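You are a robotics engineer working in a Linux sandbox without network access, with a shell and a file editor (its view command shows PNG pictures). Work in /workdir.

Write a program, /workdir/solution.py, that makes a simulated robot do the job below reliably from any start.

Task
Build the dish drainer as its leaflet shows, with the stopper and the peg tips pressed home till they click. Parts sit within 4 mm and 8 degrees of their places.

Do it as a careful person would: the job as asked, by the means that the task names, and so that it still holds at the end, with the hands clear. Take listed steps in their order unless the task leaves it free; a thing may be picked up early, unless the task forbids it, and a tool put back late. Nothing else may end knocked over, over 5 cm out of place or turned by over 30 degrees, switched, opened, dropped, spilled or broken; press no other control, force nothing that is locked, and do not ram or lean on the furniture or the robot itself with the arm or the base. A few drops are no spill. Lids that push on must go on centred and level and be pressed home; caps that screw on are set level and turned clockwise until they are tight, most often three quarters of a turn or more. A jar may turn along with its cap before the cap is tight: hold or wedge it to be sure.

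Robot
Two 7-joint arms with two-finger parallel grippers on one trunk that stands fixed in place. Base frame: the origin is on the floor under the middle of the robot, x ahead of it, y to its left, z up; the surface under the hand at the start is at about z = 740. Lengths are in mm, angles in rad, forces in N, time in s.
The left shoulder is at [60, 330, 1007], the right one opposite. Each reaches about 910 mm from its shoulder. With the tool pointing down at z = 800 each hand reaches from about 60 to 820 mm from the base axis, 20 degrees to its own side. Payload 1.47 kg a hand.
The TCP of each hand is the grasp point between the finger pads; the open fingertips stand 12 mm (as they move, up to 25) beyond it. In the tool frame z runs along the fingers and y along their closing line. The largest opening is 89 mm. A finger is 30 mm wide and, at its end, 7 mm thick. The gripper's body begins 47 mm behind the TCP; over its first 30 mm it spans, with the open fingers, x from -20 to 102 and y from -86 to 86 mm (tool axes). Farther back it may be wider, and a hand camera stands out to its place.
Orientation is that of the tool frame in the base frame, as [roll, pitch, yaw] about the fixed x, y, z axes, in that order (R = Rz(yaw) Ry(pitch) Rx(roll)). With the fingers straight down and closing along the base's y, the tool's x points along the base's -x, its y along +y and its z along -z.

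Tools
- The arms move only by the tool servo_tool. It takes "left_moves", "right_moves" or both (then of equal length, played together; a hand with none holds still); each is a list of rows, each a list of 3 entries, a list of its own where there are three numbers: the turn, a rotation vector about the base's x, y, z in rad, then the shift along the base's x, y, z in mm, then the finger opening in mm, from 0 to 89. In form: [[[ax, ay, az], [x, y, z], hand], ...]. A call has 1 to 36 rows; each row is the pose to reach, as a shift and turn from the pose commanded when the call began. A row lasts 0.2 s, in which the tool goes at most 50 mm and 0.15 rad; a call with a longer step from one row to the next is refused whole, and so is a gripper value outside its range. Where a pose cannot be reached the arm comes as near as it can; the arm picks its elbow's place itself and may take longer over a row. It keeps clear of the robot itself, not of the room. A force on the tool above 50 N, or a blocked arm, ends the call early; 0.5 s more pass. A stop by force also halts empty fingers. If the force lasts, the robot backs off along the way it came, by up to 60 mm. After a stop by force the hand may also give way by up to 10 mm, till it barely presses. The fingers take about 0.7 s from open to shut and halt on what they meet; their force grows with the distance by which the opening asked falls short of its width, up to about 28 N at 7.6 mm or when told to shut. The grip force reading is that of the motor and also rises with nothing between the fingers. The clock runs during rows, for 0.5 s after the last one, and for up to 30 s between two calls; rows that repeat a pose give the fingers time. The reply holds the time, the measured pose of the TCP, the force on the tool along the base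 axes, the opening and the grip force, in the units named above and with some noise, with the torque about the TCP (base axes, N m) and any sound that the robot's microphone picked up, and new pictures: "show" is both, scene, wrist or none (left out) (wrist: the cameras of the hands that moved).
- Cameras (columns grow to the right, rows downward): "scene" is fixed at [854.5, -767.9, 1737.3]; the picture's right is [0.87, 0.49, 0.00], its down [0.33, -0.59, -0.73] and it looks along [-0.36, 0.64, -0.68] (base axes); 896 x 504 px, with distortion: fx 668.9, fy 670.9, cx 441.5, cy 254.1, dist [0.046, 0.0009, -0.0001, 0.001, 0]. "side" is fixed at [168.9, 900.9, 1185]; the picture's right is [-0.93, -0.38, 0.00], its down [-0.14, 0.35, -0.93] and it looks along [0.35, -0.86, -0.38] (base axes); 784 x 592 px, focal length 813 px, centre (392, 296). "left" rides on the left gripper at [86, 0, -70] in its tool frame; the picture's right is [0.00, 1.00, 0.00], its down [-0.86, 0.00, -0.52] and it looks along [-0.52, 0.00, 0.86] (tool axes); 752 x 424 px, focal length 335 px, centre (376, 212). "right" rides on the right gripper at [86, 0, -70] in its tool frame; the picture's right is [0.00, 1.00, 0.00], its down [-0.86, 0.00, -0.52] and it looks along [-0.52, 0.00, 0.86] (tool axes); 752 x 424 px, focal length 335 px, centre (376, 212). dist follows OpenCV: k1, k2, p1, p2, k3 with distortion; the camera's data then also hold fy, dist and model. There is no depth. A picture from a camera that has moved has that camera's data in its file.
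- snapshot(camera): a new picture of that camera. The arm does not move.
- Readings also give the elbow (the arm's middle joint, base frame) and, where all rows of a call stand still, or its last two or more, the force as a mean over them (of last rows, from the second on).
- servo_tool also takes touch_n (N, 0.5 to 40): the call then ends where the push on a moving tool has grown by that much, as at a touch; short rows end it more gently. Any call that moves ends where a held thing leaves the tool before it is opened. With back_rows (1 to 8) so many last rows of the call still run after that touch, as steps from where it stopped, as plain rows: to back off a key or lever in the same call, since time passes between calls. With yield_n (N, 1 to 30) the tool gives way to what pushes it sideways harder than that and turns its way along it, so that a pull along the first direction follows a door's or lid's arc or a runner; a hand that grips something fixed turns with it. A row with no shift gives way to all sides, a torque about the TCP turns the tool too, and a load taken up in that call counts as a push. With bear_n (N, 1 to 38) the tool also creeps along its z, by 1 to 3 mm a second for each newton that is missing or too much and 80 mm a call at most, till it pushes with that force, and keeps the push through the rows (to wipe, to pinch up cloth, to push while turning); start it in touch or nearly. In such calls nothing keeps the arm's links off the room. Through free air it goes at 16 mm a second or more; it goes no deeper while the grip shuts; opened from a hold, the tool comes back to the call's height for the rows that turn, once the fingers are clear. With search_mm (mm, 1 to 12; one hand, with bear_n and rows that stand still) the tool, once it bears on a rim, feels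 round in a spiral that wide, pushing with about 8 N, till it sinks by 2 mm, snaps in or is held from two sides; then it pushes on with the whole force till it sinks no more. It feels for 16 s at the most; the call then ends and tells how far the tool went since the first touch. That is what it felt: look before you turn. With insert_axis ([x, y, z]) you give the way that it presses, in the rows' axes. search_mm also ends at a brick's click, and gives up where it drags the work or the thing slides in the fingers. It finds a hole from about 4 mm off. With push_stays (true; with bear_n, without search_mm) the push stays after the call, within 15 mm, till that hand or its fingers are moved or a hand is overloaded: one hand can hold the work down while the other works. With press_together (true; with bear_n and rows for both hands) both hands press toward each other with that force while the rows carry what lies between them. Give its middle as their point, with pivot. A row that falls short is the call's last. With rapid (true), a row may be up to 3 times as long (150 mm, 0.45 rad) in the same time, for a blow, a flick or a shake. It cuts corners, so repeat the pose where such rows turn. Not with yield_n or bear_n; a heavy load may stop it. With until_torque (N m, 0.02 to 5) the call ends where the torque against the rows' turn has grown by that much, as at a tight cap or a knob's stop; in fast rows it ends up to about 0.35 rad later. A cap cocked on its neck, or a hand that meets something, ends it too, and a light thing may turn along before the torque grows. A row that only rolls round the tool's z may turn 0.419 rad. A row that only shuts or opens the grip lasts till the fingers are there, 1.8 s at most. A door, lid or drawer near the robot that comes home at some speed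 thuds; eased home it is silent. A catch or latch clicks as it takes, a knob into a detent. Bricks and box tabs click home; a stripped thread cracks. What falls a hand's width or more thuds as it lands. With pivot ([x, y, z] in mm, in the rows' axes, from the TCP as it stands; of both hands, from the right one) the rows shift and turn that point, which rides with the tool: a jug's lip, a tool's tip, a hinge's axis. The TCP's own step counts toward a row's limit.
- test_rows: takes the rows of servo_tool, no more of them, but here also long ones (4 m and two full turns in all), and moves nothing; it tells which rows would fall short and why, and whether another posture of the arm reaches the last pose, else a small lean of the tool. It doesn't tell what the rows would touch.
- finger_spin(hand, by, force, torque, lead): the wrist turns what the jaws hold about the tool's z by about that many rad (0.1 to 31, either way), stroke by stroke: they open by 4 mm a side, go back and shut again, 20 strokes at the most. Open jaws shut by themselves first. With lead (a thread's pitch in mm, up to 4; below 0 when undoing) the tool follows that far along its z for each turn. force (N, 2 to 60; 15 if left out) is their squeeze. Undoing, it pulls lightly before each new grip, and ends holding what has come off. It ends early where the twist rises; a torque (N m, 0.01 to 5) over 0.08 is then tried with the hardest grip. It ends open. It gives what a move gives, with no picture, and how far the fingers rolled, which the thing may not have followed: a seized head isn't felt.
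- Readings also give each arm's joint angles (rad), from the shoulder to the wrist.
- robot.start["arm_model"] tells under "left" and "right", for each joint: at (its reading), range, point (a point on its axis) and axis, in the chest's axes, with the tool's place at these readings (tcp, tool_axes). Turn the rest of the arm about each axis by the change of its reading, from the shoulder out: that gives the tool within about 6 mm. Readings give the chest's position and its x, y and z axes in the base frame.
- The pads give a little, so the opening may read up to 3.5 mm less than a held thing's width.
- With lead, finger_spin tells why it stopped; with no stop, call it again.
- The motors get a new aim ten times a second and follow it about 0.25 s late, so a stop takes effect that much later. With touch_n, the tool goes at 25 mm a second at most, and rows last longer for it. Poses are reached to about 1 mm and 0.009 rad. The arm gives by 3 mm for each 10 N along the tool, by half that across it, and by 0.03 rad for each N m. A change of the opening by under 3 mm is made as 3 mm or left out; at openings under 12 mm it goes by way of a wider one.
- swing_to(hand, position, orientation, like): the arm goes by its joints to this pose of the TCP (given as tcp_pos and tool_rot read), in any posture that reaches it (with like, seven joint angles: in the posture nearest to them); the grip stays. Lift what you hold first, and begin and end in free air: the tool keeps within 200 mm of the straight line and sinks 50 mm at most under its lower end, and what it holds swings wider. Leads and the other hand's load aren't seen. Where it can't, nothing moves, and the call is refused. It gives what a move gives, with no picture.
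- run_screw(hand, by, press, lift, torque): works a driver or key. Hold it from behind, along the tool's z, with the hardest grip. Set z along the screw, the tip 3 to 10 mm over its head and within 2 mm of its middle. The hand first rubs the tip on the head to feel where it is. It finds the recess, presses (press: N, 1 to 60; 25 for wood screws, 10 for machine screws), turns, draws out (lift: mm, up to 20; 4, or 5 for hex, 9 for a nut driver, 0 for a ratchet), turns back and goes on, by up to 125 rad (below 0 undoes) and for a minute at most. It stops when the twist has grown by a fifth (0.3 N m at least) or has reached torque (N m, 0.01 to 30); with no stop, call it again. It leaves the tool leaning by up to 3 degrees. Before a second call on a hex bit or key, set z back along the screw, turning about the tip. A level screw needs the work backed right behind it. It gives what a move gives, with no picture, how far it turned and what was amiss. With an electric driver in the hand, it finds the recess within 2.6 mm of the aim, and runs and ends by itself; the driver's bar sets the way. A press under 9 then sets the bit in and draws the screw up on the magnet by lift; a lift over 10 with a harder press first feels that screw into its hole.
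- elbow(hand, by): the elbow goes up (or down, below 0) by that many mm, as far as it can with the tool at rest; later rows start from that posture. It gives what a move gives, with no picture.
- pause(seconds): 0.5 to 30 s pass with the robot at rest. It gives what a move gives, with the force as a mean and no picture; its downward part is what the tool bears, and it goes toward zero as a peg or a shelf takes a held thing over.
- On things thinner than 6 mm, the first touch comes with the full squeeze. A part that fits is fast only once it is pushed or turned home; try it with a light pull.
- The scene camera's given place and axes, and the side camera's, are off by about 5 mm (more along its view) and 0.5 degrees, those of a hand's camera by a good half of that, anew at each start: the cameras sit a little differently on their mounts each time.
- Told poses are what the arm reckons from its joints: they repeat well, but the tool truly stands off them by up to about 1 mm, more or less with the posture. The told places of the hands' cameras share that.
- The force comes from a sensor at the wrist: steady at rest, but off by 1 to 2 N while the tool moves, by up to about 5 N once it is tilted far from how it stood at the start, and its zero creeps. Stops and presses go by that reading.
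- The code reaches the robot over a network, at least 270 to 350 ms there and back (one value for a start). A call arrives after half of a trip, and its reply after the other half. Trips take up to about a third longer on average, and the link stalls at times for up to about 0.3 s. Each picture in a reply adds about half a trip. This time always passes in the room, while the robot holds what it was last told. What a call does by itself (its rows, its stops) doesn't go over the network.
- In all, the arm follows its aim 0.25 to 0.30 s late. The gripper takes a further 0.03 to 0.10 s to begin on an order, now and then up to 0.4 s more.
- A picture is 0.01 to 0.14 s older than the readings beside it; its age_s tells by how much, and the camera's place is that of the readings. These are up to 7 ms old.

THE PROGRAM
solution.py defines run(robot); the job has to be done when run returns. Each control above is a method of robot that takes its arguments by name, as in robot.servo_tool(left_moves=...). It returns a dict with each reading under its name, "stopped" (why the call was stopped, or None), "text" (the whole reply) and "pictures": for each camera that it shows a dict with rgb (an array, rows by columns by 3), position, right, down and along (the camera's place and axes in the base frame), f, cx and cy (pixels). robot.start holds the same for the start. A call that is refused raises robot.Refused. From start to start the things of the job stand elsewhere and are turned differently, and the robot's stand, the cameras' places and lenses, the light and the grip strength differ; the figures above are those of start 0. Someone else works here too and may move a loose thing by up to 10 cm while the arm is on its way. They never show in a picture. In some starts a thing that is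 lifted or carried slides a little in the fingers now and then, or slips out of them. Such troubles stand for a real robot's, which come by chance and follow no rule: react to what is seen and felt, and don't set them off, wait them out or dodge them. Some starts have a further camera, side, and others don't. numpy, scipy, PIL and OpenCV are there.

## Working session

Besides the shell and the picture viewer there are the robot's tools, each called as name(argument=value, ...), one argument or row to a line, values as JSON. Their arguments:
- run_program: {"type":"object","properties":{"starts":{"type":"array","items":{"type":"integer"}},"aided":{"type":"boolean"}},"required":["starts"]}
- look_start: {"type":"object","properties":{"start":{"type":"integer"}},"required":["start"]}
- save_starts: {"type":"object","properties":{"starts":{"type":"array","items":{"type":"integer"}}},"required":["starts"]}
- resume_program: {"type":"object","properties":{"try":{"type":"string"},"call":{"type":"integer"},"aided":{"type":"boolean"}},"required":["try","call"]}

Start 0 reads:
t: 0.0
left_tcp_pos: [554.6, 284.4, 992.1]
left_tool_rot: [3.142, 0.0, -3.142]
left_ft_force: [0.0, 0.0, 0.0]
left_wrist_torque: [0.0, 0.0, 0.0]
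left_opening: 88.8
left_finger_force: 0.0
left_joint angles: [-1.182, 0.756, 1.67, 1.827, -0.757, 1.452, -2.505]
left_elbow: [183.1, 493.0, 1223.9]
right_tcp_pos: [372.9, -119.0, 1080.0]
right_tool_rot: [-3.142, 0.0, 3.141]
right_ft_force: [0.0, 0.0, 0.0]
right_wrist_torque: [0.0, 0.0, 0.0]
right_opening: 88.8
right_finger_force: 0.0
right_joint angles: [1.082, -0.377, -0.396, 2.058, -0.143, 1.435, -2.412]
right_elbow: [48.9, -395.0, 1296.9]
chest position: [0.0, -0.0, 1007.1]
chest axes: [[1.0, 0.0004, 0.0], [-0.0004, 1.0, 0.0], [0.0, 0.0, 1.0]]
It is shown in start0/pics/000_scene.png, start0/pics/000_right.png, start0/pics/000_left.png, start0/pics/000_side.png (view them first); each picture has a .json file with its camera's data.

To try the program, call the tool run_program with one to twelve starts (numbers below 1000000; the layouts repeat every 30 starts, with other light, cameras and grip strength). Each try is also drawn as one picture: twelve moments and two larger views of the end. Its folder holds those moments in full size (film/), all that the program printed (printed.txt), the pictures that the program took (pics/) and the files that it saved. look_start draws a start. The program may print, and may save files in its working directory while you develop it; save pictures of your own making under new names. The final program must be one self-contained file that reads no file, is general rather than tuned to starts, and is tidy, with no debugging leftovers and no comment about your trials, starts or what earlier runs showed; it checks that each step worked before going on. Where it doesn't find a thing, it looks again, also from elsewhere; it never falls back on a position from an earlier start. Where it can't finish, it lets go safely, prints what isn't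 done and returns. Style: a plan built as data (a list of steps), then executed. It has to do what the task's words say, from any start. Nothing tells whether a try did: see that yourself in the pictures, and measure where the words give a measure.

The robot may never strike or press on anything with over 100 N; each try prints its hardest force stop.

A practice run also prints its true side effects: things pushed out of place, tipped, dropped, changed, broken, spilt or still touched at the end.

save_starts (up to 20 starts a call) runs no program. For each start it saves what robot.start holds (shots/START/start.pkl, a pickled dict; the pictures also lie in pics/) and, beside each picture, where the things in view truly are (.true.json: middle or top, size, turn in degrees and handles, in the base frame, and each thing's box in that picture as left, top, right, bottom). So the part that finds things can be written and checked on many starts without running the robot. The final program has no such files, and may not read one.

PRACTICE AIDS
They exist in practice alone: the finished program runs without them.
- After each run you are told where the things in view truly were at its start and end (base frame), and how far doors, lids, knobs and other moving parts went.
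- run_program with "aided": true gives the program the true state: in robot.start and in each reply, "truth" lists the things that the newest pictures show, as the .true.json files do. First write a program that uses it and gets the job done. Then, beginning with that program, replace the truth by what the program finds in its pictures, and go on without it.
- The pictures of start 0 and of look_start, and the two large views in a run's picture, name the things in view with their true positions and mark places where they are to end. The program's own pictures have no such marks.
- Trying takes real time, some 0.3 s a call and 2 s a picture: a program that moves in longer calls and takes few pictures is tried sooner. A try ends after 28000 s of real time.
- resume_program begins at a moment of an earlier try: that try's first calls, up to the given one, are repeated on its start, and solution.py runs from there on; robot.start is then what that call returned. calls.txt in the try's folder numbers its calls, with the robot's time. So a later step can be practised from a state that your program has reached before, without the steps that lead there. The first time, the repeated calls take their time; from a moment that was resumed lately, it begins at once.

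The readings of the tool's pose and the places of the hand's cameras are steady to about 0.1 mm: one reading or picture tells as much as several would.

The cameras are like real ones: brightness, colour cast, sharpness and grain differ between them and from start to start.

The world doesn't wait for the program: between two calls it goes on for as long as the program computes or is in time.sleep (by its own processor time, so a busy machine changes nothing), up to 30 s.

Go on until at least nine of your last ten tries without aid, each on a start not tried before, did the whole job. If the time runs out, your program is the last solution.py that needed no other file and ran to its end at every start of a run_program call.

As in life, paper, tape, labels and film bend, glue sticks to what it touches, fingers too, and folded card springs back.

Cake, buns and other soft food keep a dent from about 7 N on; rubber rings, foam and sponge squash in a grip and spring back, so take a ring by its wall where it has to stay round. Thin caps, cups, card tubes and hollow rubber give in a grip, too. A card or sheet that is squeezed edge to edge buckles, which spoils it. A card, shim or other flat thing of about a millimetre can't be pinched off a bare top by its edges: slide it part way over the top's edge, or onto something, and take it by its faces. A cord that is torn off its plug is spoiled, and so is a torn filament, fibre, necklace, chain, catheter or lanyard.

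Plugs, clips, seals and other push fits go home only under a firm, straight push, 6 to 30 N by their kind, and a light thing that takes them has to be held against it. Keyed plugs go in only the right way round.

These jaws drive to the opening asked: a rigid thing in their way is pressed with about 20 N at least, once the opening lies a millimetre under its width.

```bash
cd /workdir; ls -laR . | head -50; cat start0/pics/*.json; nproc; free -g; python3 -V; pip list 2>/dev/null
```

```text
.:
total 16
drwxr-xr-x  4 agent agent 4096 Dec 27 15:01 .
drwxr-xr-x 22 root  root  4096 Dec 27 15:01 ..
drwxr-xr-x  2 agent agent 4096 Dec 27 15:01 pics
drwxr-xr-x  3 agent agent 4096 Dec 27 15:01 start0

./pics:
total 8
drwxr-xr-x 2 agent agent 4096 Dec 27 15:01 .
drwxr-xr-x 4 agent agent 4096 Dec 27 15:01 ..

./start0:
total 12
drwxr-xr-x 3 agent agent 4096 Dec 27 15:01 .
drwxr-xr-x 4 agent agent 4096 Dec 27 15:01 ..
drwxr-xr-x 2 agent agent 4096 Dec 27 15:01 pics

./start0/pics:
total 2264
drwxr-xr-x 2 agent agent   4096 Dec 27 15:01 .
drwxr-xr-x 3 agent agent   4096 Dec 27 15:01 ..
-rw-r--r-- 1 agent agent    195 Jan  1  1970 000_left.json
-rw-r--r-- 1 agent agent 431890 Jan  1  1970 000_left.png
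-rw-r--r-- 1 agent agent    193 Jan  1  1970 000_right.json
-rw-r--r-- 1 agent agent 541345 Jan  1  1970 000_right.png
-rw-r--r-- 1 agent agent    269 Jan  1  1970 000_scene.json
-rw-r--r-- 1 agent agent 673694 Jan  1  1970 000_scene.png
-rw-r--r-- 1 agent agent    194 Jan  1  1970 000_side.json
-rw-r--r-- 1 agent agent 635895 Jan  1  1970 000_side.png
{"position": [469.2, 284.4, 1061.9], "right": [0.0007, 1.0, -0.0003], "down": [0.8565, -0.0004, 0.5161], "along": [0.5161, -0.0006, -0.8565], "f": 334.9, "cx": 376.0, "cy": 212.0, "age_s": 0.015}{"position": [287.2, -119.3, 1150.6], "right": [0.0003, 1.0, -0.0006], "down": [0.8565, -0.0, 0.5161], "along": [0.5161, -0.0006, -0.8565], "f": 334.9, "cx": 376.0, "cy": 212.0, "age_s": 0.043}{"position": [854.5, -767.9, 1737.3], "right": [0.871, 0.4912, 0.0], "down": [0.3342, -0.5926, -0.7329], "along": [-0.36, 0.6384, -0.6803], "f": 668.9, "cx": 441.5, "cy": 254.1, "fy": 670.9, "dist": [0.046, 0.0009, -0.0001, 0.001, 0], "model": "radial", "age_s": 0.031}{"position": [168.9, 900.9, 1185.0], "right": [-0.927, -0.3751, 0.0], "down": [-0.1417, 0.3501, -0.926], "along": [0.3474, -0.8583, -0.3776], "f": 813.3, "cx": 392.0, "cy": 296.0, "age_s": 0.02}2
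               total        used        free      shared  buff/cache   available
Mem:               3           0           3           0           0           3
Swap:              0           0           0
Python 3.13.15
```

View /workdir/start0/pics/000_scene.png

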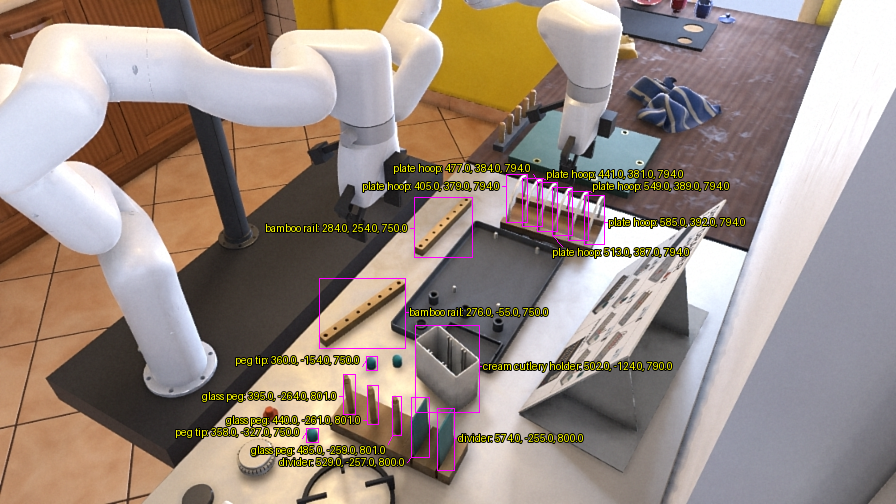

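View /workdir/start0/pics/000_right.png

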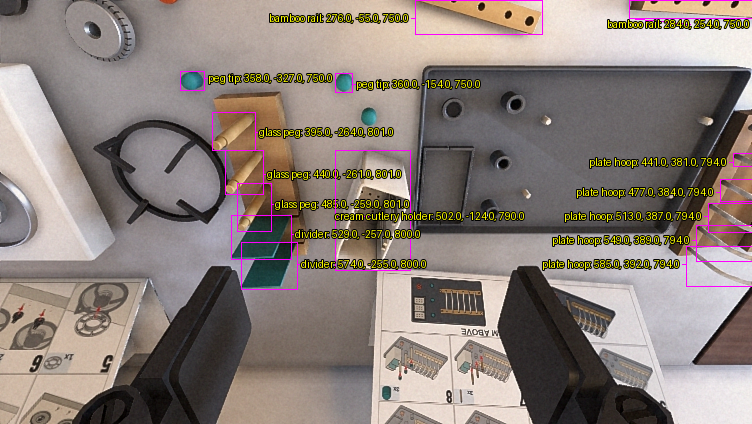

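View /workdir/start0/pics/000_left.png

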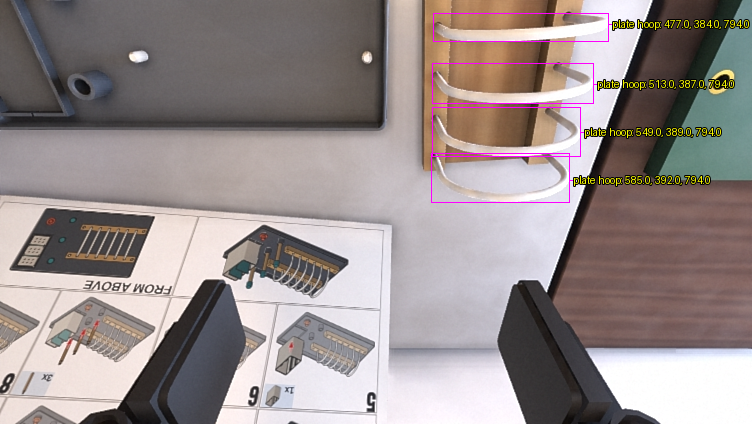

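View /workdir/start0/pics/000_side.png

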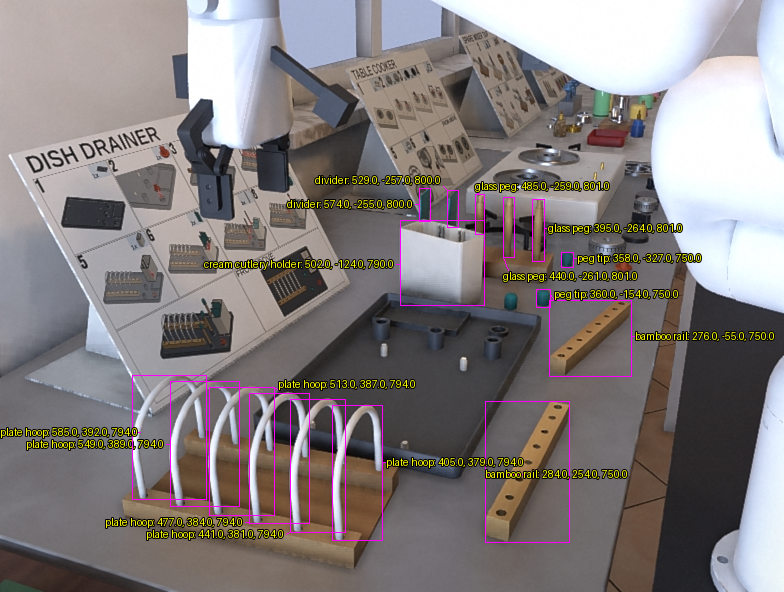

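save_starts(
  starts=[0,1,2,3,4,5,6,7,8,9,10,11,12,13,14,15,16,17,18,19],
)

```text
shots/0: start.pkl, pics/000_scene.true.json, pics/000_right.true.json, pics/000_left.true.json, pics/000_side.true.json
shots/1: start.pkl, pics/000_scene.true.json, pics/000_right.true.json, pics/000_left.true.json, pics/000_side.true.json
shots/2: start.pkl, pics/000_scene.true.json, pics/000_right.true.json, pics/000_left.true.json, pics/000_side.true.json
shots/3: start.pkl, pics/000_scene.true.json, pics/000_right.true.json, pics/000_left.true.json, pics/000_side.true.json
shots/4: start.pkl, pics/000_scene.true.json, pics/000_right.true.json, pics/000_left.true.json, pics/000_side.true.json
shots/5: start.pkl, pics/000_scene.true.json, pics/000_right.true.json, pics/000_left.true.json, pics/000_side.true.json
shots/6: start.pkl, pics/000_scene.true.json, pics/000_right.true.json, pics/000_left.true.json, pics/000_side.true.json
shots/7: start.pkl, pics/000_scene.true.json, pics/000_right.true.json, pics/000_left.true.json, pics/000_side.true.json
shots/8: start.pkl, pics/000_scene.true.json, pics/000_right.true.json, pics/000_left.true.json, pics/000_side.true.json
shots/9: start.pkl, pics/000_scene.true.json, pics/000_right.true.json, pics/000_left.true.json, pics/000_side.true.json
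shots/10: start.pkl, pics/000_scene.true.json, pics/000_right.true.json, pics/000_left.true.json, pics/000_side.true.json
shots/11: start.pkl, pics/000_scene.true.json, pics/000_right.true.json, pics/000_left.true.json, pics/000_side.true.json
shots/12: start.pkl, pics/000_scene.true.json, pics/000_right.true.json, pics/000_left.true.json, pics/000_side.true.json
shots/13: start.pkl, pics/000_scene.true.json, pics/000_right.true.json, pics/000_left.true.json, pics/000_side.true.json
shots/14: start.pkl, pics/000_scene.true.json, pics/000_right.true.json, pics/000_left.true.json, pics/000_side.true.json
shots/15: start.pkl, pics/000_scene.true.json, pics/000_right.true.json, pics/000_left.true.json, pics/000_side.true.json
shots/16: start.pkl, pics/000_scene.true.json, pics/000_right.true.json, pics/000_left.true.json, pics/000_side.true.json
shots/17: start.pkl, pics/000_scene.true.json, pics/000_right.true.json, pics/000_left.true.json, pics/000_side.true.json
shots/18: start.pkl, pics/000_scene.true.json, pics/000_right.true.json, pics/000_left.true.json, pics/000_side.true.json
shots/19: start.pkl, pics/000_scene.true.json, pics/000_right.true.json, pics/000_left.true.json, pics/000_side.true.json
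```

look_start(
  start=1,
)

```text
t: 0.0
left_tcp_pos: [490.2, 211.7, 1000.8]
left_tool_rot: [-3.142, 0.0, 3.141]
left_ft_force: [0.0, 0.0, 0.0]
left_wrist_torque: [0.0, 0.0, 0.0]
left_opening: 88.8
left_finger_force: 0.2
left_joint angles: [1.789, -0.536, -1.283, 2.023, -0.531, 1.323, -2.447]
left_elbow: [139.0, 453.0, 1266.0]
right_tcp_pos: [399.7, -233.3, 1072.6]
right_tool_rot: [3.141, 0.0, -3.14]
right_ft_force: [0.0, 0.0, 0.0]
right_wrist_torque: [0.0, 0.0, 0.0]
right_opening: 88.8
right_finger_force: 0.1
right_joint angles: [1.342, -0.667, -0.757, 2.126, -0.44, 1.538, -2.424]
right_elbow: [60.9, -484.9, 1261.0]
chest position: [-0.0, 0.1, 1007.1]
chest axes: [[1.0, 0.0004, 0.0], [-0.0004, 1.0, 0.0], [0.0, 0.0, 1.0]]
pictures: runs/002_start1/pics/000_scene.png, runs/002_start1/pics/000_right.png, runs/002_start1/pics/000_left.png, runs/002_start1/pics/000_side.png
```

```bash
cd /workdir; ls shots/0 shots/0/pics; python3 -c "
import json
for c in ['scene','right','left','side']:
    d=json.load(open(f'shots/0/pics/000_{c}.true.json'))
    print(c)
    if isinstance(d,list):
        for t in d: print('  ',t)
    else:
        for k,v in d.items():
            if isinstance(v,list):
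                print(k)
                for t in v: print('  ',t)
            else: print(k,v)
"
python3 -c "
import pickle
d=pickle.load(open('shots/0/start.pkl','rb'))
for k,v in d.items():
    if k=='pictures':
        for c,p in v.items(): print(c,{a:(b if a!='rgb' else b.shape) for a,b in p.items()})
    else: print(k,v)
"; python3 -c "import cv2,scipy,numpy,PIL;print(cv2.__version__,scipy.__version__,numpy.__version__,PIL.__version__)"; python3 -c "import matplotlib"; python3 -c "import torch"; python3 -c "import sklearn"; which gcc g++ cc
```

```text
shots/0:
pics
start.pkl

shots/0/pics:
000_left.json
000_left.png
000_left.true.json
000_right.json
000_right.png
000_right.true.json
000_scene.json
000_scene.png
000_scene.true.json
000_side.json
000_side.png
000_side.true.json
scene
time_s 0.0
things
   {'name': 'bamboo rail', 'centre': [284.0, 254.0, 750.0], 'size': [210.0, 20.0, 20.0], 'yaw': -93.0, 'tilt': 0, 'foot_top_z': [740.0, 760.0], 'box': [414, 197, 472, 257]}
   {'name': 'bamboo rail', 'centre': [276.0, -55.0, 750.0], 'size': [210.0, 20.0, 20.0], 'yaw': -104.0, 'tilt': 0, 'foot_top_z': [740.0, 760.0], 'box': [319, 278, 405, 348]}
   {'name': 'plate hoop', 'centre': [405.0, 379.0, 794.0], 'size': [6.0, 108.0, 101.0], 'yaw': 4.0, 'tilt': 2, 'foot_top_z': [744.0, 845.0], 'box': [506, 174, 527, 222]}
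   {'name': 'plate hoop', 'centre': [441.0, 381.0, 794.0], 'size': [6.0, 108.0, 101.0], 'yaw': 4.0, 'tilt': 2, 'foot_top_z': [744.0, 845.0], 'box': [522, 178, 542, 226]}
   {'name': 'plate hoop', 'centre': [477.0, 384.0, 794.0], 'size': [6.0, 108.0, 101.0], 'yaw': 4.0, 'tilt': 2, 'foot_top_z': [744.0, 845.0], 'box': [537, 182, 557, 231]}
   {'name': 'plate hoop', 'centre': [513.0, 387.0, 794.0], 'size': [6.0, 108.0, 101.0], 'yaw': 4.0, 'tilt': 2, 'foot_top_z': [744.0, 845.0], 'box': [552, 187, 572, 235]}
   {'name': 'plate hoop', 'centre': [549.0, 389.0, 794.0], 'size': [6.0, 108.0, 101.0], 'yaw': 4.0, 'tilt': 2, 'foot_top_z': [744.0, 845.0], 'box': [568, 191, 588, 240]}
   {'name': 'plate hoop', 'centre': [585.0, 392.0, 794.0], 'size': [6.0, 108.0, 101.0], 'yaw': 4.0, 'tilt': 2, 'foot_top_z': [744.0, 845.0], 'box': [584, 195, 604, 244]}
   {'name': 'glass peg', 'centre': [485.0, -259.0, 801.0], 'size': [12.0, 12.0, 115.0], 'yaw': 93.0, 'tilt': 0, 'foot_top_z': [744.0, 859.0], 'box': [392, 396, 401, 435]}
   {'name': 'glass peg', 'centre': [440.0, -261.0, 801.0], 'size': [12.0, 12.0, 115.0], 'yaw': 93.0, 'tilt': 0, 'foot_top_z': [744.0, 859.0], 'box': [367, 385, 378, 424]}
   {'name': 'glass peg', 'centre': [395.0, -264.0, 801.0], 'size': [12.0, 12.0, 115.0], 'yaw': 93.0, 'tilt': 0, 'foot_top_z': [744.0, 859.0], 'box': [343, 374, 355, 414]}
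   {'name': 'cream cutlery holder', 'centre': [502.0, -124.0, 790.0], 'size': [56.0, 108.0, 100.0], 'yaw': -109.0, 'tilt': 0, 'foot_top_z': [740.0, 840.0], 'box': [415, 325, 479, 412]}
   {'name': 'divider', 'centre': [529.0, -257.0, 800.0], 'size': [48.0, 3.0, 112.0], 'yaw': -87.0, 'tilt': 1, 'foot_top_z': [744.0, 856.0], 'box': [411, 397, 429, 457]}
   {'name': 'divider', 'centre': [574.0, -255.0, 800.0], 'size': [48.0, 3.0, 112.0], 'yaw': -87.0, 'tilt': 1, 'foot_top_z': [744.0, 856.0], 'box': [437, 408, 454, 470]}
   {'name': 'peg tip', 'centre': [358.0, -327.0, 750.0], 'size': [18.0, 18.0, 21.0], 'yaw': -158.0, 'tilt': 0, 'foot_top_z': [740.0, 761.0], 'box': [306, 428, 318, 442]}
   {'name': 'peg tip', 'centre': [360.0, -154.0, 750.0], 'size': [18.0, 18.0, 21.0], 'yaw': -176.0, 'tilt': 0, 'foot_top_z': [740.0, 761.0], 'box': [366, 356, 377, 370]}
right
time_s 0.0
things
   {'name': 'bamboo rail', 'centre': [284.0, 254.0, 750.0], 'size': [210.0, 20.0, 20.0], 'yaw': -93.0, 'tilt': 0, 'foot_top_z': [740.0, 760.0], 'box': [629, 0, 752, 18]}
   {'name': 'bamboo rail', 'centre': [276.0, -55.0, 750.0], 'size': [210.0, 20.0, 20.0], 'yaw': -104.0, 'tilt': 0, 'foot_top_z': [740.0, 760.0], 'box': [415, 0, 542, 34]}
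   {'name': 'plate hoop', 'centre': [405.0, 379.0, 794.0], 'size': [6.0, 108.0, 101.0], 'yaw': 4.0, 'tilt': 2, 'foot_top_z': [744.0, 845.0]}
   {'name': 'plate hoop', 'centre': [441.0, 381.0, 794.0], 'size': [6.0, 108.0, 101.0], 'yaw': 4.0, 'tilt': 2, 'foot_top_z': [744.0, 845.0], 'box': [733, 153, 752, 166]}
   {'name': 'plate hoop', 'centre': [477.0, 384.0, 794.0], 'size': [6.0, 108.0, 101.0], 'yaw': 4.0, 'tilt': 2, 'foot_top_z': [744.0, 845.0], 'box': [720, 179, 752, 201]}
   {'name': 'plate hoop', 'centre': [513.0, 387.0, 794.0], 'size': [6.0, 108.0, 101.0], 'yaw': 4.0, 'tilt': 2, 'foot_top_z': [744.0, 845.0], 'box': [708, 203, 752, 232]}
   {'name': 'plate hoop', 'centre': [549.0, 389.0, 794.0], 'size': [6.0, 108.0, 101.0], 'yaw': 4.0, 'tilt': 2, 'foot_top_z': [744.0, 845.0], 'box': [696, 225, 752, 261]}
   {'name': 'plate hoop', 'centre': [585.0, 392.0, 794.0], 'size': [6.0, 108.0, 101.0], 'yaw': 4.0, 'tilt': 2, 'foot_top_z': [744.0, 845.0], 'box': [686, 246, 752, 286]}
   {'name': 'glass peg', 'centre': [485.0, -259.0, 801.0], 'size': [12.0, 12.0, 115.0], 'yaw': 93.0, 'tilt': 0, 'foot_top_z': [744.0, 859.0], 'box': [237, 183, 271, 231]}
   {'name': 'glass peg', 'centre': [440.0, -261.0, 801.0], 'size': [12.0, 12.0, 115.0], 'yaw': 93.0, 'tilt': 0, 'foot_top_z': [744.0, 859.0], 'box': [225, 150, 263, 194]}
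   {'name': 'glass peg', 'centre': [395.0, -264.0, 801.0], 'size': [12.0, 12.0, 115.0], 'yaw': 93.0, 'tilt': 0, 'foot_top_z': [744.0, 859.0], 'box': [212, 112, 255, 150]}
   {'name': 'cream cutlery holder', 'centre': [502.0, -124.0, 790.0], 'size': [56.0, 108.0, 100.0], 'yaw': -109.0, 'tilt': 0, 'foot_top_z': [740.0, 840.0], 'box': [335, 150, 410, 270]}
   {'name': 'divider', 'centre': [529.0, -257.0, 800.0], 'size': [48.0, 3.0, 112.0], 'yaw': -87.0, 'tilt': 1, 'foot_top_z': [744.0, 856.0], 'box': [231, 215, 291, 259]}
   {'name': 'divider', 'centre': [574.0, -255.0, 800.0], 'size': [48.0, 3.0, 112.0], 'yaw': -87.0, 'tilt': 1, 'foot_top_z': [744.0, 856.0], 'box': [241, 242, 297, 289]}
   {'name': 'peg tip', 'centre': [358.0, -327.0, 750.0], 'size': [18.0, 18.0, 21.0], 'yaw': -158.0, 'tilt': 0, 'foot_top_z': [740.0, 761.0], 'box': [180, 71, 204, 90]}
   {'name': 'peg tip', 'centre': [360.0, -154.0, 750.0], 'size': [18.0, 18.0, 21.0], 'yaw': -176.0, 'tilt': 0, 'foot_top_z': [740.0, 761.0], 'box': [335, 73, 352, 92]}
left
time_s 0.0
things
   {'name': 'bamboo rail', 'centre': [284.0, 254.0, 750.0], 'size': [210.0, 20.0, 20.0], 'yaw': -93.0, 'tilt': 0, 'foot_top_z': [740.0, 760.0]}
   {'name': 'bamboo rail', 'centre': [276.0, -55.0, 750.0], 'size': [210.0, 20.0, 20.0], 'yaw': -104.0, 'tilt': 0, 'foot_top_z': [740.0, 760.0]}
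   {'name': 'plate hoop', 'centre': [405.0, 379.0, 794.0], 'size': [6.0, 108.0, 101.0], 'yaw': 4.0, 'tilt': 2, 'foot_top_z': [744.0, 845.0]}
   {'name': 'plate hoop', 'centre': [441.0, 381.0, 794.0], 'size': [6.0, 108.0, 101.0], 'yaw': 4.0, 'tilt': 2, 'foot_top_z': [744.0, 845.0]}
   {'name': 'plate hoop', 'centre': [477.0, 384.0, 794.0], 'size': [6.0, 108.0, 101.0], 'yaw': 4.0, 'tilt': 2, 'foot_top_z': [744.0, 845.0], 'box': [433, 13, 608, 41]}
   {'name': 'plate hoop', 'centre': [513.0, 387.0, 794.0], 'size': [6.0, 108.0, 101.0], 'yaw': 4.0, 'tilt': 2, 'foot_top_z': [744.0, 845.0], 'box': [432, 63, 593, 103]}
   {'name': 'plate hoop', 'centre': [549.0, 389.0, 794.0], 'size': [6.0, 108.0, 101.0], 'yaw': 4.0, 'tilt': 2, 'foot_top_z': [744.0, 845.0], 'box': [432, 107, 580, 156]}
   {'name': 'plate hoop', 'centre': [585.0, 392.0, 794.0], 'size': [6.0, 108.0, 101.0], 'yaw': 4.0, 'tilt': 2, 'foot_top_z': [744.0, 845.0], 'box': [431, 153, 569, 202]}
   {'name': 'glass peg', 'centre': [485.0, -259.0, 801.0], 'size': [12.0, 12.0, 115.0], 'yaw': 93.0, 'tilt': 0, 'foot_top_z': [744.0, 859.0]}
   {'name': 'glass peg', 'centre': [440.0, -261.0, 801.0], 'size': [12.0, 12.0, 115.0], 'yaw': 93.0, 'tilt': 0, 'foot_top_z': [744.0, 859.0]}
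   {'name': 'glass peg', 'centre': [395.0, -264.0, 801.0], 'size': [12.0, 12.0, 115.0], 'yaw': 93.0, 'tilt': 0, 'foot_top_z': [744.0, 859.0]}
   {'name': 'cream cutlery holder', 'centre': [502.0, -124.0, 790.0], 'size': [56.0, 108.0, 100.0], 'yaw': -109.0, 'tilt': 0, 'foot_top_z': [740.0, 840.0]}
   {'name': 'divider', 'centre': [529.0, -257.0, 800.0], 'size': [48.0, 3.0, 112.0], 'yaw': -87.0, 'tilt': 1, 'foot_top_z': [744.0, 856.0]}
   {'name': 'divider', 'centre': [574.0, -255.0, 800.0], 'size': [48.0, 3.0, 112.0], 'yaw': -87.0, 'tilt': 1, 'foot_top_z': [744.0, 856.0]}
   {'name': 'peg tip', 'centre': [358.0, -327.0, 750.0], 'size': [18.0, 18.0, 21.0], 'yaw': -158.0, 'tilt': 0, 'foot_top_z': [740.0, 761.0]}
   {'name': 'peg tip', 'centre': [360.0, -154.0, 750.0], 'size': [18.0, 18.0, 21.0], 'yaw': -176.0, 'tilt': 0, 'foot_top_z': [740.0, 761.0]}
side
time_s 0.0
things
   {'name': 'bamboo rail', 'centre': [284.0, 254.0, 750.0], 'size': [210.0, 20.0, 20.0], 'yaw': -93.0, 'tilt': 0, 'foot_top_z': [740.0, 760.0], 'box': [485, 401, 569, 542]}
   {'name': 'bamboo rail', 'centre': [276.0, -55.0, 750.0], 'size': [210.0, 20.0, 20.0], 'yaw': -104.0, 'tilt': 0, 'foot_top_z': [740.0, 760.0], 'box': [549, 300, 631, 376]}
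   {'name': 'plate hoop', 'centre': [405.0, 379.0, 794.0], 'size': [6.0, 108.0, 101.0], 'yaw': 4.0, 'tilt': 2, 'foot_top_z': [744.0, 845.0], 'box': [332, 405, 382, 540]}
   {'name': 'plate hoop', 'centre': [441.0, 381.0, 794.0], 'size': [6.0, 108.0, 101.0], 'yaw': 4.0, 'tilt': 2, 'foot_top_z': [744.0, 845.0], 'box': [290, 399, 345, 532]}
   {'name': 'plate hoop', 'centre': [477.0, 384.0, 794.0], 'size': [6.0, 108.0, 101.0], 'yaw': 4.0, 'tilt': 2, 'foot_top_z': [744.0, 845.0], 'box': [249, 393, 309, 523]}
   {'name': 'plate hoop', 'centre': [513.0, 387.0, 794.0], 'size': [6.0, 108.0, 101.0], 'yaw': 4.0, 'tilt': 2, 'foot_top_z': [744.0, 845.0], 'box': [209, 387, 274, 515]}
   {'name': 'plate hoop', 'centre': [549.0, 389.0, 794.0], 'size': [6.0, 108.0, 101.0], 'yaw': 4.0, 'tilt': 2, 'foot_top_z': [744.0, 845.0], 'box': [170, 381, 239, 506]}
   {'name': 'plate hoop', 'centre': [585.0, 392.0, 794.0], 'size': [6.0, 108.0, 101.0], 'yaw': 4.0, 'tilt': 2, 'foot_top_z': [744.0, 845.0], 'box': [132, 375, 206, 499]}
   {'name': 'glass peg', 'centre': [485.0, -259.0, 801.0], 'size': [12.0, 12.0, 115.0], 'yaw': 93.0, 'tilt': 0, 'foot_top_z': [744.0, 859.0], 'box': [475, 194, 484, 234]}
   {'name': 'glass peg', 'centre': [440.0, -261.0, 801.0], 'size': [12.0, 12.0, 115.0], 'yaw': 93.0, 'tilt': 0, 'foot_top_z': [744.0, 859.0], 'box': [503, 197, 514, 257]}
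   {'name': 'glass peg', 'centre': [395.0, -264.0, 801.0], 'size': [12.0, 12.0, 115.0], 'yaw': 93.0, 'tilt': 0, 'foot_top_z': [744.0, 859.0], 'box': [532, 199, 544, 261]}
   {'name': 'cream cutlery holder', 'centre': [502.0, -124.0, 790.0], 'size': [56.0, 108.0, 100.0], 'yaw': -109.0, 'tilt': 0, 'foot_top_z': [740.0, 840.0], 'box': [400, 220, 484, 305]}
   {'name': 'divider', 'centre': [529.0, -257.0, 800.0], 'size': [48.0, 3.0, 112.0], 'yaw': -87.0, 'tilt': 1, 'foot_top_z': [744.0, 856.0], 'box': [447, 190, 458, 227]}
   {'name': 'divider', 'centre': [574.0, -255.0, 800.0], 'size': [48.0, 3.0, 112.0], 'yaw': -87.0, 'tilt': 1, 'foot_top_z': [744.0, 856.0], 'box': [419, 188, 430, 221]}
   {'name': 'peg tip', 'centre': [358.0, -327.0, 750.0], 'size': [18.0, 18.0, 21.0], 'yaw': -158.0, 'tilt': 0, 'foot_top_z': [740.0, 761.0], 'box': [561, 252, 573, 267]}
   {'name': 'peg tip', 'centre': [360.0, -154.0, 750.0], 'size': [18.0, 18.0, 21.0], 'yaw': -176.0, 'tilt': 0, 'foot_top_z': [740.0, 761.0], 'box': [536, 289, 550, 307]}
stopped None
text t: 0.0
left_tcp_pos: [554.6, 284.4, 992.1]
left_tool_rot: [3.142, 0.0, -3.142]
left_ft_force: [0.0, 0.0, 0.0]
left_wrist_torque: [0.0, 0.0, 0.0]
left_opening: 88.8
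left_finger_force: 0.0
left_joint angles: [-1.182, 0.756, 1.67, 1.827, -0.757, 1.452, -2.505]
left_elbow: [183.1, 493.0, 1223.9]
right_tcp_pos: [372.9, -119.0, 1080.0]
right_tool_rot: [-3.142, 0.0, 3.141]
right_ft_force: [0.0, 0.0, 0.0]
right_wrist_torque: [0.0, 0.0, 0.0]
right_opening: 88.8
right_finger_force: 0.0
right_joint angles: [1.082, -0.377, -0.396, 2.058, -0.143, 1.435, -2.412]
right_elbow: [48.9, -395.0, 1296.9]
chest position: [0.0, -0.0, 1007.1]
chest axes: [[1.0, 0.0004, 0.0], [-0.0004, 1.0, 0.0], [0.0, 0.0, 1.0]]
t 0.0
left_tcp_pos [554.6, 284.4, 992.1]
left_tool_rot [3.142, 0.0, -3.142]
left_ft_force [0.0, 0.0, 0.0]
left_wrist_torque [0.0, 0.0, 0.0]
left_opening 88.8
left_finger_force 0.0
left_joint angles [-1.182, 0.756, 1.67, 1.827, -0.757, 1.452, -2.505]
left_elbow [183.1, 493.0, 1223.9]
right_tcp_pos [372.9, -119.0, 1080.0]
right_tool_rot [-3.142, 0.0, 3.141]
right_ft_force [0.0, 0.0, 0.0]
right_wrist_torque [0.0, 0.0, 0.0]
right_opening 88.8
right_finger_force 0.0
right_joint angles [1.082, -0.377, -0.396, 2.058, -0.143, 1.435, -2.412]
right_elbow [48.9, -395.0, 1296.9]
chest position [0.0, -0.0, 1007.1]
chest axes [[1.0, 0.0004, 0.0], [-0.0004, 1.0, 0.0], [0.0, 0.0, 1.0]]
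scene {'position': array([ 854.5, -767.9, 1737.3]), 'right': array([0.871 , 0.4912, 0.    ]), 'down': array([ 0.3342, -0.5926, -0.7329]), 'along': array([-0.36  ,  0.6384, -0.6803]), 'f': 668.9, 'cx': 441.5, 'cy': 254.1, 'fy': 670.9, 'dist': array([ 0.046 ,  0.0009, -0.0001,  0.001 ,  0.    ]), 'model': 'radial', 'age_s': 0.031, 'rgb': (504, 896, 3)}
right {'position': array([ 287.2, -119.3, 1150.6]), 'right': array([ 3.e-04,  1.e+00, -6.e-04]), 'down': array([ 0.8565, -0.    ,  0.5161]), 'along': array([ 5.161e-01, -6.000e-04, -8.565e-01]), 'f': 334.9, 'cx': 376.0, 'cy': 212.0, 'age_s': 0.043, 'rgb': (424, 752, 3)}
left {'position': array([ 469.2,  284.4, 1061.9]), 'right': array([ 7.e-04,  1.e+00, -3.e-04]), 'down': array([ 8.565e-01, -4.000e-04,  5.161e-01]), 'along': array([ 5.161e-01, -6.000e-04, -8.565e-01]), 'f': 334.9, 'cx': 376.0, 'cy': 212.0, 'age_s': 0.015, 'rgb': (424, 752, 3)}
side {'position': array([ 168.9,  900.9, 1185. ]), 'right': array([-0.927 , -0.3751,  0.    ]), 'down': array([-0.1417,  0.3501, -0.926 ]), 'along': array([ 0.3474, -0.8583, -0.3776]), 'f': 813.3, 'cx': 392.0, 'cy': 296.0, 'age_s': 0.02, 'rgb': (592, 784, 3)}
arm_model {'left': {'at': [-1.18141, 0.75555, 1.66941, 1.82666, -0.75747, 1.45142, -2.50507], 'range': [[-3.05433, 3.05433], [-2.02458, 2.05949], [-3.05433, 3.05433], [-0.05236, 3.15905], [-3.05433, 3.05433], [-1.65806, 3.10669], [-3.05433, 3.05433]], 'point': [[60.0, 330.0, 0.0], [60.0, 330.0, 0.0], [136.3, 515.9, 213.3], [183.2, 492.5, 216.8], [493.7, 329.3, 232.0], [493.7, 329.3, 232.0], [554.8, 284.1, 135.0]], 'axis': [[0.0, 0.0, -1.0], [-0.9252, 0.3796, 0.0], [-0.2603, -0.6343, -0.7279], [0.3661, 0.6328, -0.6823], [-0.7985, 0.5902, 0.1189], [0.5944, 0.8042, -0.0002], [0.0, 0.0003, 1.0]], 'slides': [False, False, False, False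, False, False, False], 'tcp': [554.8, 284.0, -14.8], 'tool_axes': [[-1.0, -0.0001, 0.0], [-0.0001, 1.0, -0.0003], [0.0, -0.0003, -1.0]]}, 'right': {'at': [1.08263, -0.37629, -0.39689, 2.05774, -0.14399, 1.43501, -2.41135], 'range': [[-3.05433, 3.05433], [-2.02458, 2.05949], [-3.05433, 3.05433], [-0.05236, 3.15905], [-3.05433, 3.05433], [-1.65806, 3.10669], [-3.05433, 3.05433]], 'point': [[60.0, -330.0, 0.0], [60.0, -330.0, 0.0], [9.5, -425.1, 272.5], [48.6, -394.8, 290.3], [316.4, -169.7, 319.8], [316.4, -169.7, 319.8], [373.0, -119.0, 222.8]], 'axis': [[0.0, 0.0, 1.0], [-0.8832, 0.469, 0.0], [-0.1723, -0.3245, 0.93], [-0.6459, 0.7501, 0.1421], [0.7379, 0.6611, -0.1357], [-0.6673, 0.7448, 0.0], [-0.0002, -0.0003, -1.0]], 'slides': [False, False, False, False, False, False, False], 'tcp': [373.0, -119.1, 73.0], 'tool_axes': [[-1.0, -0.0004, 0.0002], [-0.0004, 1.0, -0.0003], [-0.0002, -0.0003, -1.0]]}}
4.12.0 1.16.1 2.3.5 12.3.0Traceback (most recent call last):
  File "<string>", line 1, in <module>
    import matplotlib
ModuleNotFoundError: No module named 'matplotlib'
Traceback (most recent call last):
  File "<string>", line 1, in <module>
    import torch
ModuleNotFoundError: No module named 'torch'
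Traceback (most recent call last):
  File "<string>", line 1, in <module>
    import sklearn
ModuleNotFoundError: No module named 'sklearn'
which: no gcc in (/usr/local/sbin:/usr/local/bin:/usr/sbin:/usr/bin:/sbin:/bin)
which: no g++ in (/usr/local/sbin:/usr/local/bin:/usr/sbin:/usr/bin:/sbin:/bin)
which: no cc in (/usr/local/sbin:/usr/local/bin:/usr/sbin:/usr/bin:/sbin:/bin)
```

View /workdir/runs/002_start1/pics/000_scene.png

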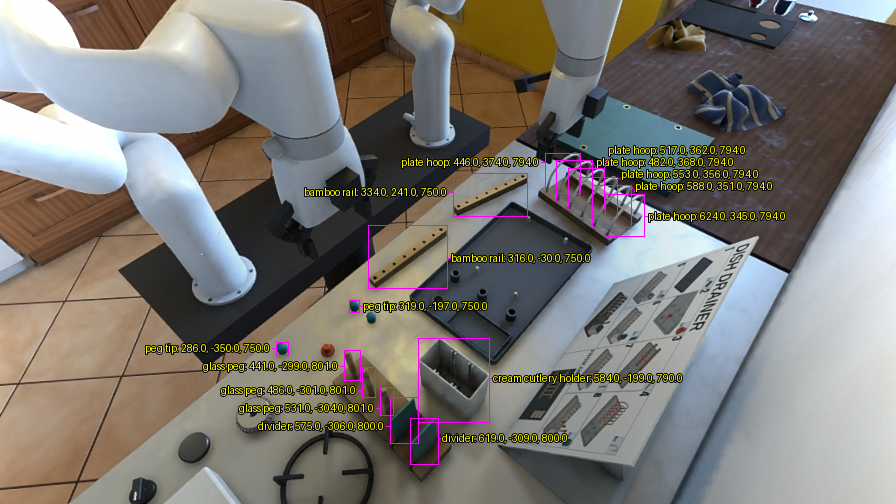

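View /workdir/runs/002_start1/pics/000_side.png

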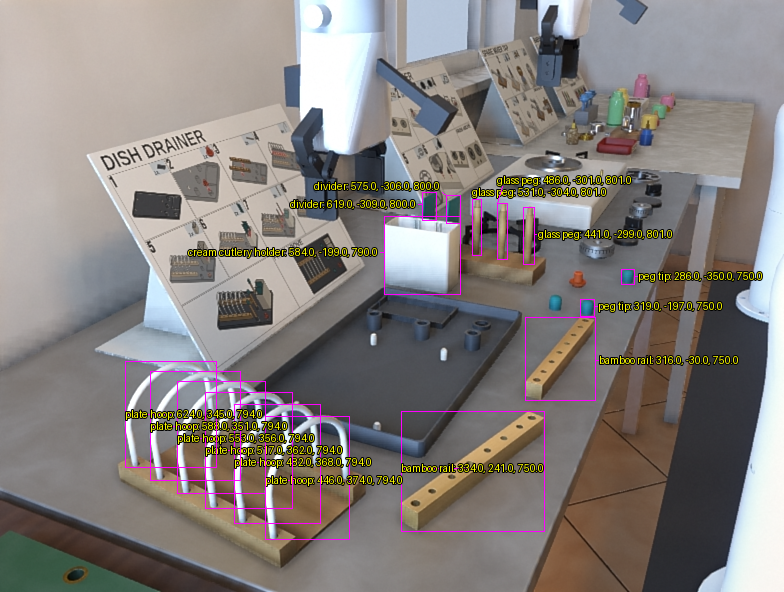

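save_starts(
  starts=[20,21,22,23,24,25,26,27,28,29],
)

```text
shots/20: start.pkl, pics/000_scene.true.json, pics/000_right.true.json, pics/000_left.true.json, pics/000_side.true.json
shots/21: start.pkl, pics/000_scene.true.json, pics/000_right.true.json, pics/000_left.true.json, pics/000_side.true.json
shots/22: start.pkl, pics/000_scene.true.json, pics/000_right.true.json, pics/000_left.true.json, pics/000_side.true.json
shots/23: start.pkl, pics/000_scene.true.json, pics/000_right.true.json, pics/000_left.true.json, pics/000_side.true.json
shots/24: start.pkl, pics/000_scene.true.json, pics/000_right.true.json, pics/000_left.true.json, pics/000_side.true.json
shots/25: start.pkl, pics/000_scene.true.json, pics/000_right.true.json, pics/000_left.true.json, pics/000_side.true.json
shots/26: start.pkl, pics/000_scene.true.json, pics/000_right.true.json, pics/000_left.true.json, pics/000_side.true.json
shots/27: start.pkl, pics/000_scene.true.json, pics/000_right.true.json, pics/000_left.true.json, pics/000_side.true.json
shots/28: start.pkl, pics/000_scene.true.json, pics/000_right.true.json, pics/000_left.true.json, pics/000_side.true.json
shots/29: start.pkl, pics/000_scene.true.json, pics/000_right.true.json, pics/000_left.true.json, pics/000_side.true.json
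```

```bash
cd /workdir; mkdir -p view; python3 -c "
import json,os,cv2,numpy as np,pickle
for s in range(30):
    d=json.load(open(f'shots/{s}/pics/000_scene.true.json'))
    st=pickle.load(open(f'shots/{s}/start.pkl','rb'))
    out=[]
    seen={}
    for t in d['things']:
        n=t['name']; seen[n]=seen.get(n,0)+1
        if n=='plate hoop' and seen[n] not in (1,6): continue
        if n=='glass peg' and seen[n] not in (1,3): continue
        out.append('%s(%d,%d,%d)'%(n.split()[-1][:4],t['centre'][0],t['centre'][1],t['yaw']))
    print(s,'side' in st['pictures'],d['things'][0]['foot_top_z'][0],' '.join(out))
ims=[cv2.resize(cv2.imread(f'shots/{s}/pics/000_scene.png'),(597,336),interpolation=cv2.INTER_AREA) for s in range(2,14)]
cv2.imwrite('view/m.png',np.vstack([np.hstack(ims[i*3:i*3+3]) for i in range(4)]))
"
```

```text
0 True 740.0 rail(284,254,-93) rail(276,-55,-104) hoop(405,379,4) hoop(585,392,4) peg(485,-259,93) peg(395,-264,93) hold(502,-124,-109) divi(529,-257,-87) divi(574,-255,-87) tip(358,-327,-158) tip(360,-154,-176)
1 True 740.0 rail(334,241,-107) rail(316,-30,-95) hoop(446,374,-9) hoop(624,345,-9) peg(531,-304,87) peg(441,-299,87) hold(584,-199,91) divi(575,-306,-93) divi(619,-309,-93) tip(319,-197,26) tip(286,-350,-61)
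2 True 740.0 rail(323,164,-78) rail(357,-245,-179) hoop(453,264,-8) hoop(632,239,-8) peg(510,-365,89) peg(420,-363,89) hold(600,-275,-88) divi(554,-366,-91) divi(599,-368,-91) tip(316,-167,-88) tip(345,-413,-132)
3 True 740.0 rail(358,226,-86) rail(301,-114,-96) hoop(417,323,-1) hoop(597,321,-1) peg(428,-337,93) peg(338,-341,93) hold(600,-214,-86) divi(472,-335,-87) divi(517,-333,-87) tip(321,62,133) tip(375,-434,-83)
4 True 740.0 rail(462,273,-76) rail(493,-40,81) hoop(577,331,7) hoop(756,354,7) peg(655,-301,99) peg(567,-315,99) hold(677,-193,-88) divi(699,-294,-81) divi(743,-287,-81) tip(425,-266,-171) tip(849,-256,-23)
5 True 740.0 rail(477,269,-101) rail(514,-111,-90) hoop(595,337,-3) hoop(775,326,-3) peg(630,-282,85) peg(541,-275,85) hold(694,-192,-93) divi(674,-286,-95) divi(719,-290,-95) tip(822,-224,-57) tip(437,88,7)
6 True 740.0 rail(411,364,-121) rail(434,38,-85) hoop(514,401,0) hoop(694,401,0) peg(537,-174,113) peg(454,-209,113) hold(873,-119,36) divi(577,-157,-67) divi(619,-139,-67) tip(392,-230,-32) tip(679,-143,-90)
7 True 740.0 rail(255,272,-82) rail(298,39,-82) hoop(347,400,-1) hoop(527,396,-1) peg(452,-225,90) peg(362,-225,90) hold(477,-127,69) divi(496,-225,-90) divi(541,-225,-90) tip(234,-70,-70) tip(354,-290,-131)
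8 True 740.0 rail(363,242,58) rail(410,5,-87) hoop(502,333,-1) hoop(682,331,-1) peg(570,-310,89) peg(480,-308,89) hold(553,-212,-78) divi(614,-311,-91) divi(659,-312,-91) tip(390,-130,64) tip(435,-142,19)
9 True 740.0 rail(333,166,90) rail(265,9,-85) hoop(437,303,4) hoop(617,314,4) peg(476,-322,92) peg(386,-326,92) hold(590,-232,93) divi(520,-321,-88) divi(565,-319,-88) tip(345,-209,-21) tip(346,-110,165)
10 True 740.0 rail(355,254,-100) rail(372,-62,-94) hoop(501,322,7) hoop(680,344,7) peg(531,-269,90) peg(441,-269,90) hold(627,-183,-92) divi(575,-269,-90) divi(620,-269,-90) tip(331,77,77) tip(410,-203,-91)
11 True 740.0 rail(319,340,89) rail(331,2,-83) hoop(454,424,-2) hoop(634,417,-2) peg(502,-225,90) peg(412,-225,90) hold(557,-130,-80) divi(546,-225,-90) divi(591,-225,-90) tip(332,173,-98) tip(319,-147,151)
12 True 740.0 rail(440,261,89) rail(431,-29,-90) hoop(546,378,-3) hoop(726,369,-3) peg(551,-279,101) peg(463,-296,101) hold(648,-165,-94) divi(594,-270,-79) divi(639,-262,-79) tip(380,-5,-144) tip(393,-313,-97)
13 True 740.0 rail(245,290,-96) rail(259,-9,-114) hoop(391,392,1) hoop(571,395,1) peg(454,-250,88) peg(364,-246,88) hold(498,-129,-89) divi(497,-251,-92) divi(542,-253,-92) tip(258,-219,-150) tip(233,-174,172)
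14 True 740.0 rail(258,177,-100) rail(261,-70,-115) hoop(372,276,5) hoop(552,291,5) peg(406,-346,81) peg(317,-332,81) hold(474,-238,-103) divi(449,-352,-99) divi(494,-359,-99) tip(241,-279,-138) tip(624,-191,58)
15 True 740.0 rail(358,212,97) rail(396,-132,-87) hoop(444,230,4) hoop(623,244,4) peg(552,-375,90) peg(462,-375,90) hold(756,-309,163) divi(596,-375,-90) divi(641,-375,-90) tip(402,-352,-150) tip(426,-269,121)
16 True 740.0 rail(321,315,-114) rail(336,-15,89) hoop(448,388,6) hoop(627,407,6) peg(523,-239,105) peg(436,-262,105) hold(493,-121,-81) divi(566,-228,-75) divi(609,-217,-75) tip(290,-132,-166) tip(315,143,68)
17 True 740.0 rail(350,217,-76) rail(400,-33,-81) hoop(429,353,-2) hoop(609,348,-2) peg(555,-303,93) peg(465,-308,93) hold(761,-225,3) divi(599,-301,-87) divi(643,-299,-87) tip(334,35,-6) tip(405,-188,-163)
18 True 740.0 rail(415,198,-102) rail(444,-105,-100) hoop(541,320,-9) hoop(719,290,-9) peg(602,-325,90) peg(512,-325,90) hold(606,-224,-107) divi(646,-325,-90) divi(691,-325,-90) tip(513,-253,-2) tip(495,-426,-102)
19 True 740.0 rail(326,375,100) rail(322,61,-91) hoop(419,399,3) hoop(598,410,3) peg(378,-228,89) peg(288,-226,89) hold(519,-130,-95) divi(422,-228,-91) divi(467,-229,-91) tip(282,110,-111) tip(277,164,61)
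20 True 740.0 rail(426,233,111) rail(437,-18,94) hoop(555,331,6) hoop(734,349,6) peg(566,-280,94) peg(476,-286,94) hold(536,-187,89) divi(609,-277,-86) divi(654,-274,-86) tip(397,-348,-43) tip(442,-363,-49)
21 True 740.0 rail(333,276,72) rail(337,-166,-93) hoop(449,279,6) hoop(628,298,6) peg(492,-329,84) peg(402,-320,84) hold(547,-230,-90) divi(536,-333,-96) divi(580,-337,-96) tip(442,-206,100) tip(288,-160,-46)
22 True 740.0 rail(389,219,-94) rail(453,14,-94) hoop(463,381,-2) hoop(643,375,-2) peg(602,-225,90) peg(512,-225,90) hold(587,-141,-93) divi(646,-225,-90) divi(691,-225,-90) tip(398,-117,-130) tip(586,-286,-84)
23 True 740.0 rail(468,388,-80) rail(500,71,-94) hoop(534,447,2) hoop(714,454,2) peg(692,-197,84) peg(603,-188,84) hold(724,-100,-86) divi(736,-201,-96) divi(781,-206,-96) tip(494,-239,118) tip(580,-50,101)
24 True 740.0 rail(439,325,-106) rail(412,-49,-72) hoop(548,477,-18) hoop(720,422,-18) peg(701,-181,87) peg(611,-177,87) hold(649,-79,-83) divi(744,-183,-93) divi(789,-185,-93) tip(538,-55,-46) tip(503,-128,8)
25 True 740.0 rail(475,247,-100) rail(505,-66,-84) hoop(588,360,-7) hoop(767,338,-7) peg(743,-283,91) peg(653,-284,91) hold(684,-186,-71) divi(787,-283,-89) divi(832,-282,-89) tip(896,-133,-41) tip(515,114,94)
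26 True 740.0 rail(461,288,-101) rail(473,-54,-81) hoop(555,385,7) hoop(734,408,7) peg(657,-242,87) peg(567,-238,87) hold(644,-126,-108) divi(701,-244,-93) divi(746,-246,-93) tip(468,-233,-55) tip(832,-271,-74)
27 True 740.0 rail(330,212,91) rail(322,-106,-72) hoop(443,277,10) hoop(621,307,10) peg(515,-362,92) peg(425,-365,92) hold(471,-256,-79) divi(558,-361,-88) divi(603,-360,-88) tip(368,-262,136) tip(301,-294,10)
28 True 740.0 rail(321,247,-95) rail(315,-66,-103) hoop(415,363,-12) hoop(591,325,-12) peg(493,-292,94) peg(403,-299,94) hold(443,-194,-88) divi(536,-289,-86) divi(581,-286,-86) tip(351,90,-154) tip(418,-376,5)
29 True 740.0 rail(395,292,-85) rail(390,43,-81) hoop(512,425,-4) hoop(692,411,-4) peg(645,-255,89) peg(555,-254,89) hold(501,-129,-94) divi(689,-255,-91) divi(734,-256,-91) tip(327,201,114) tip(386,-109,154)
```

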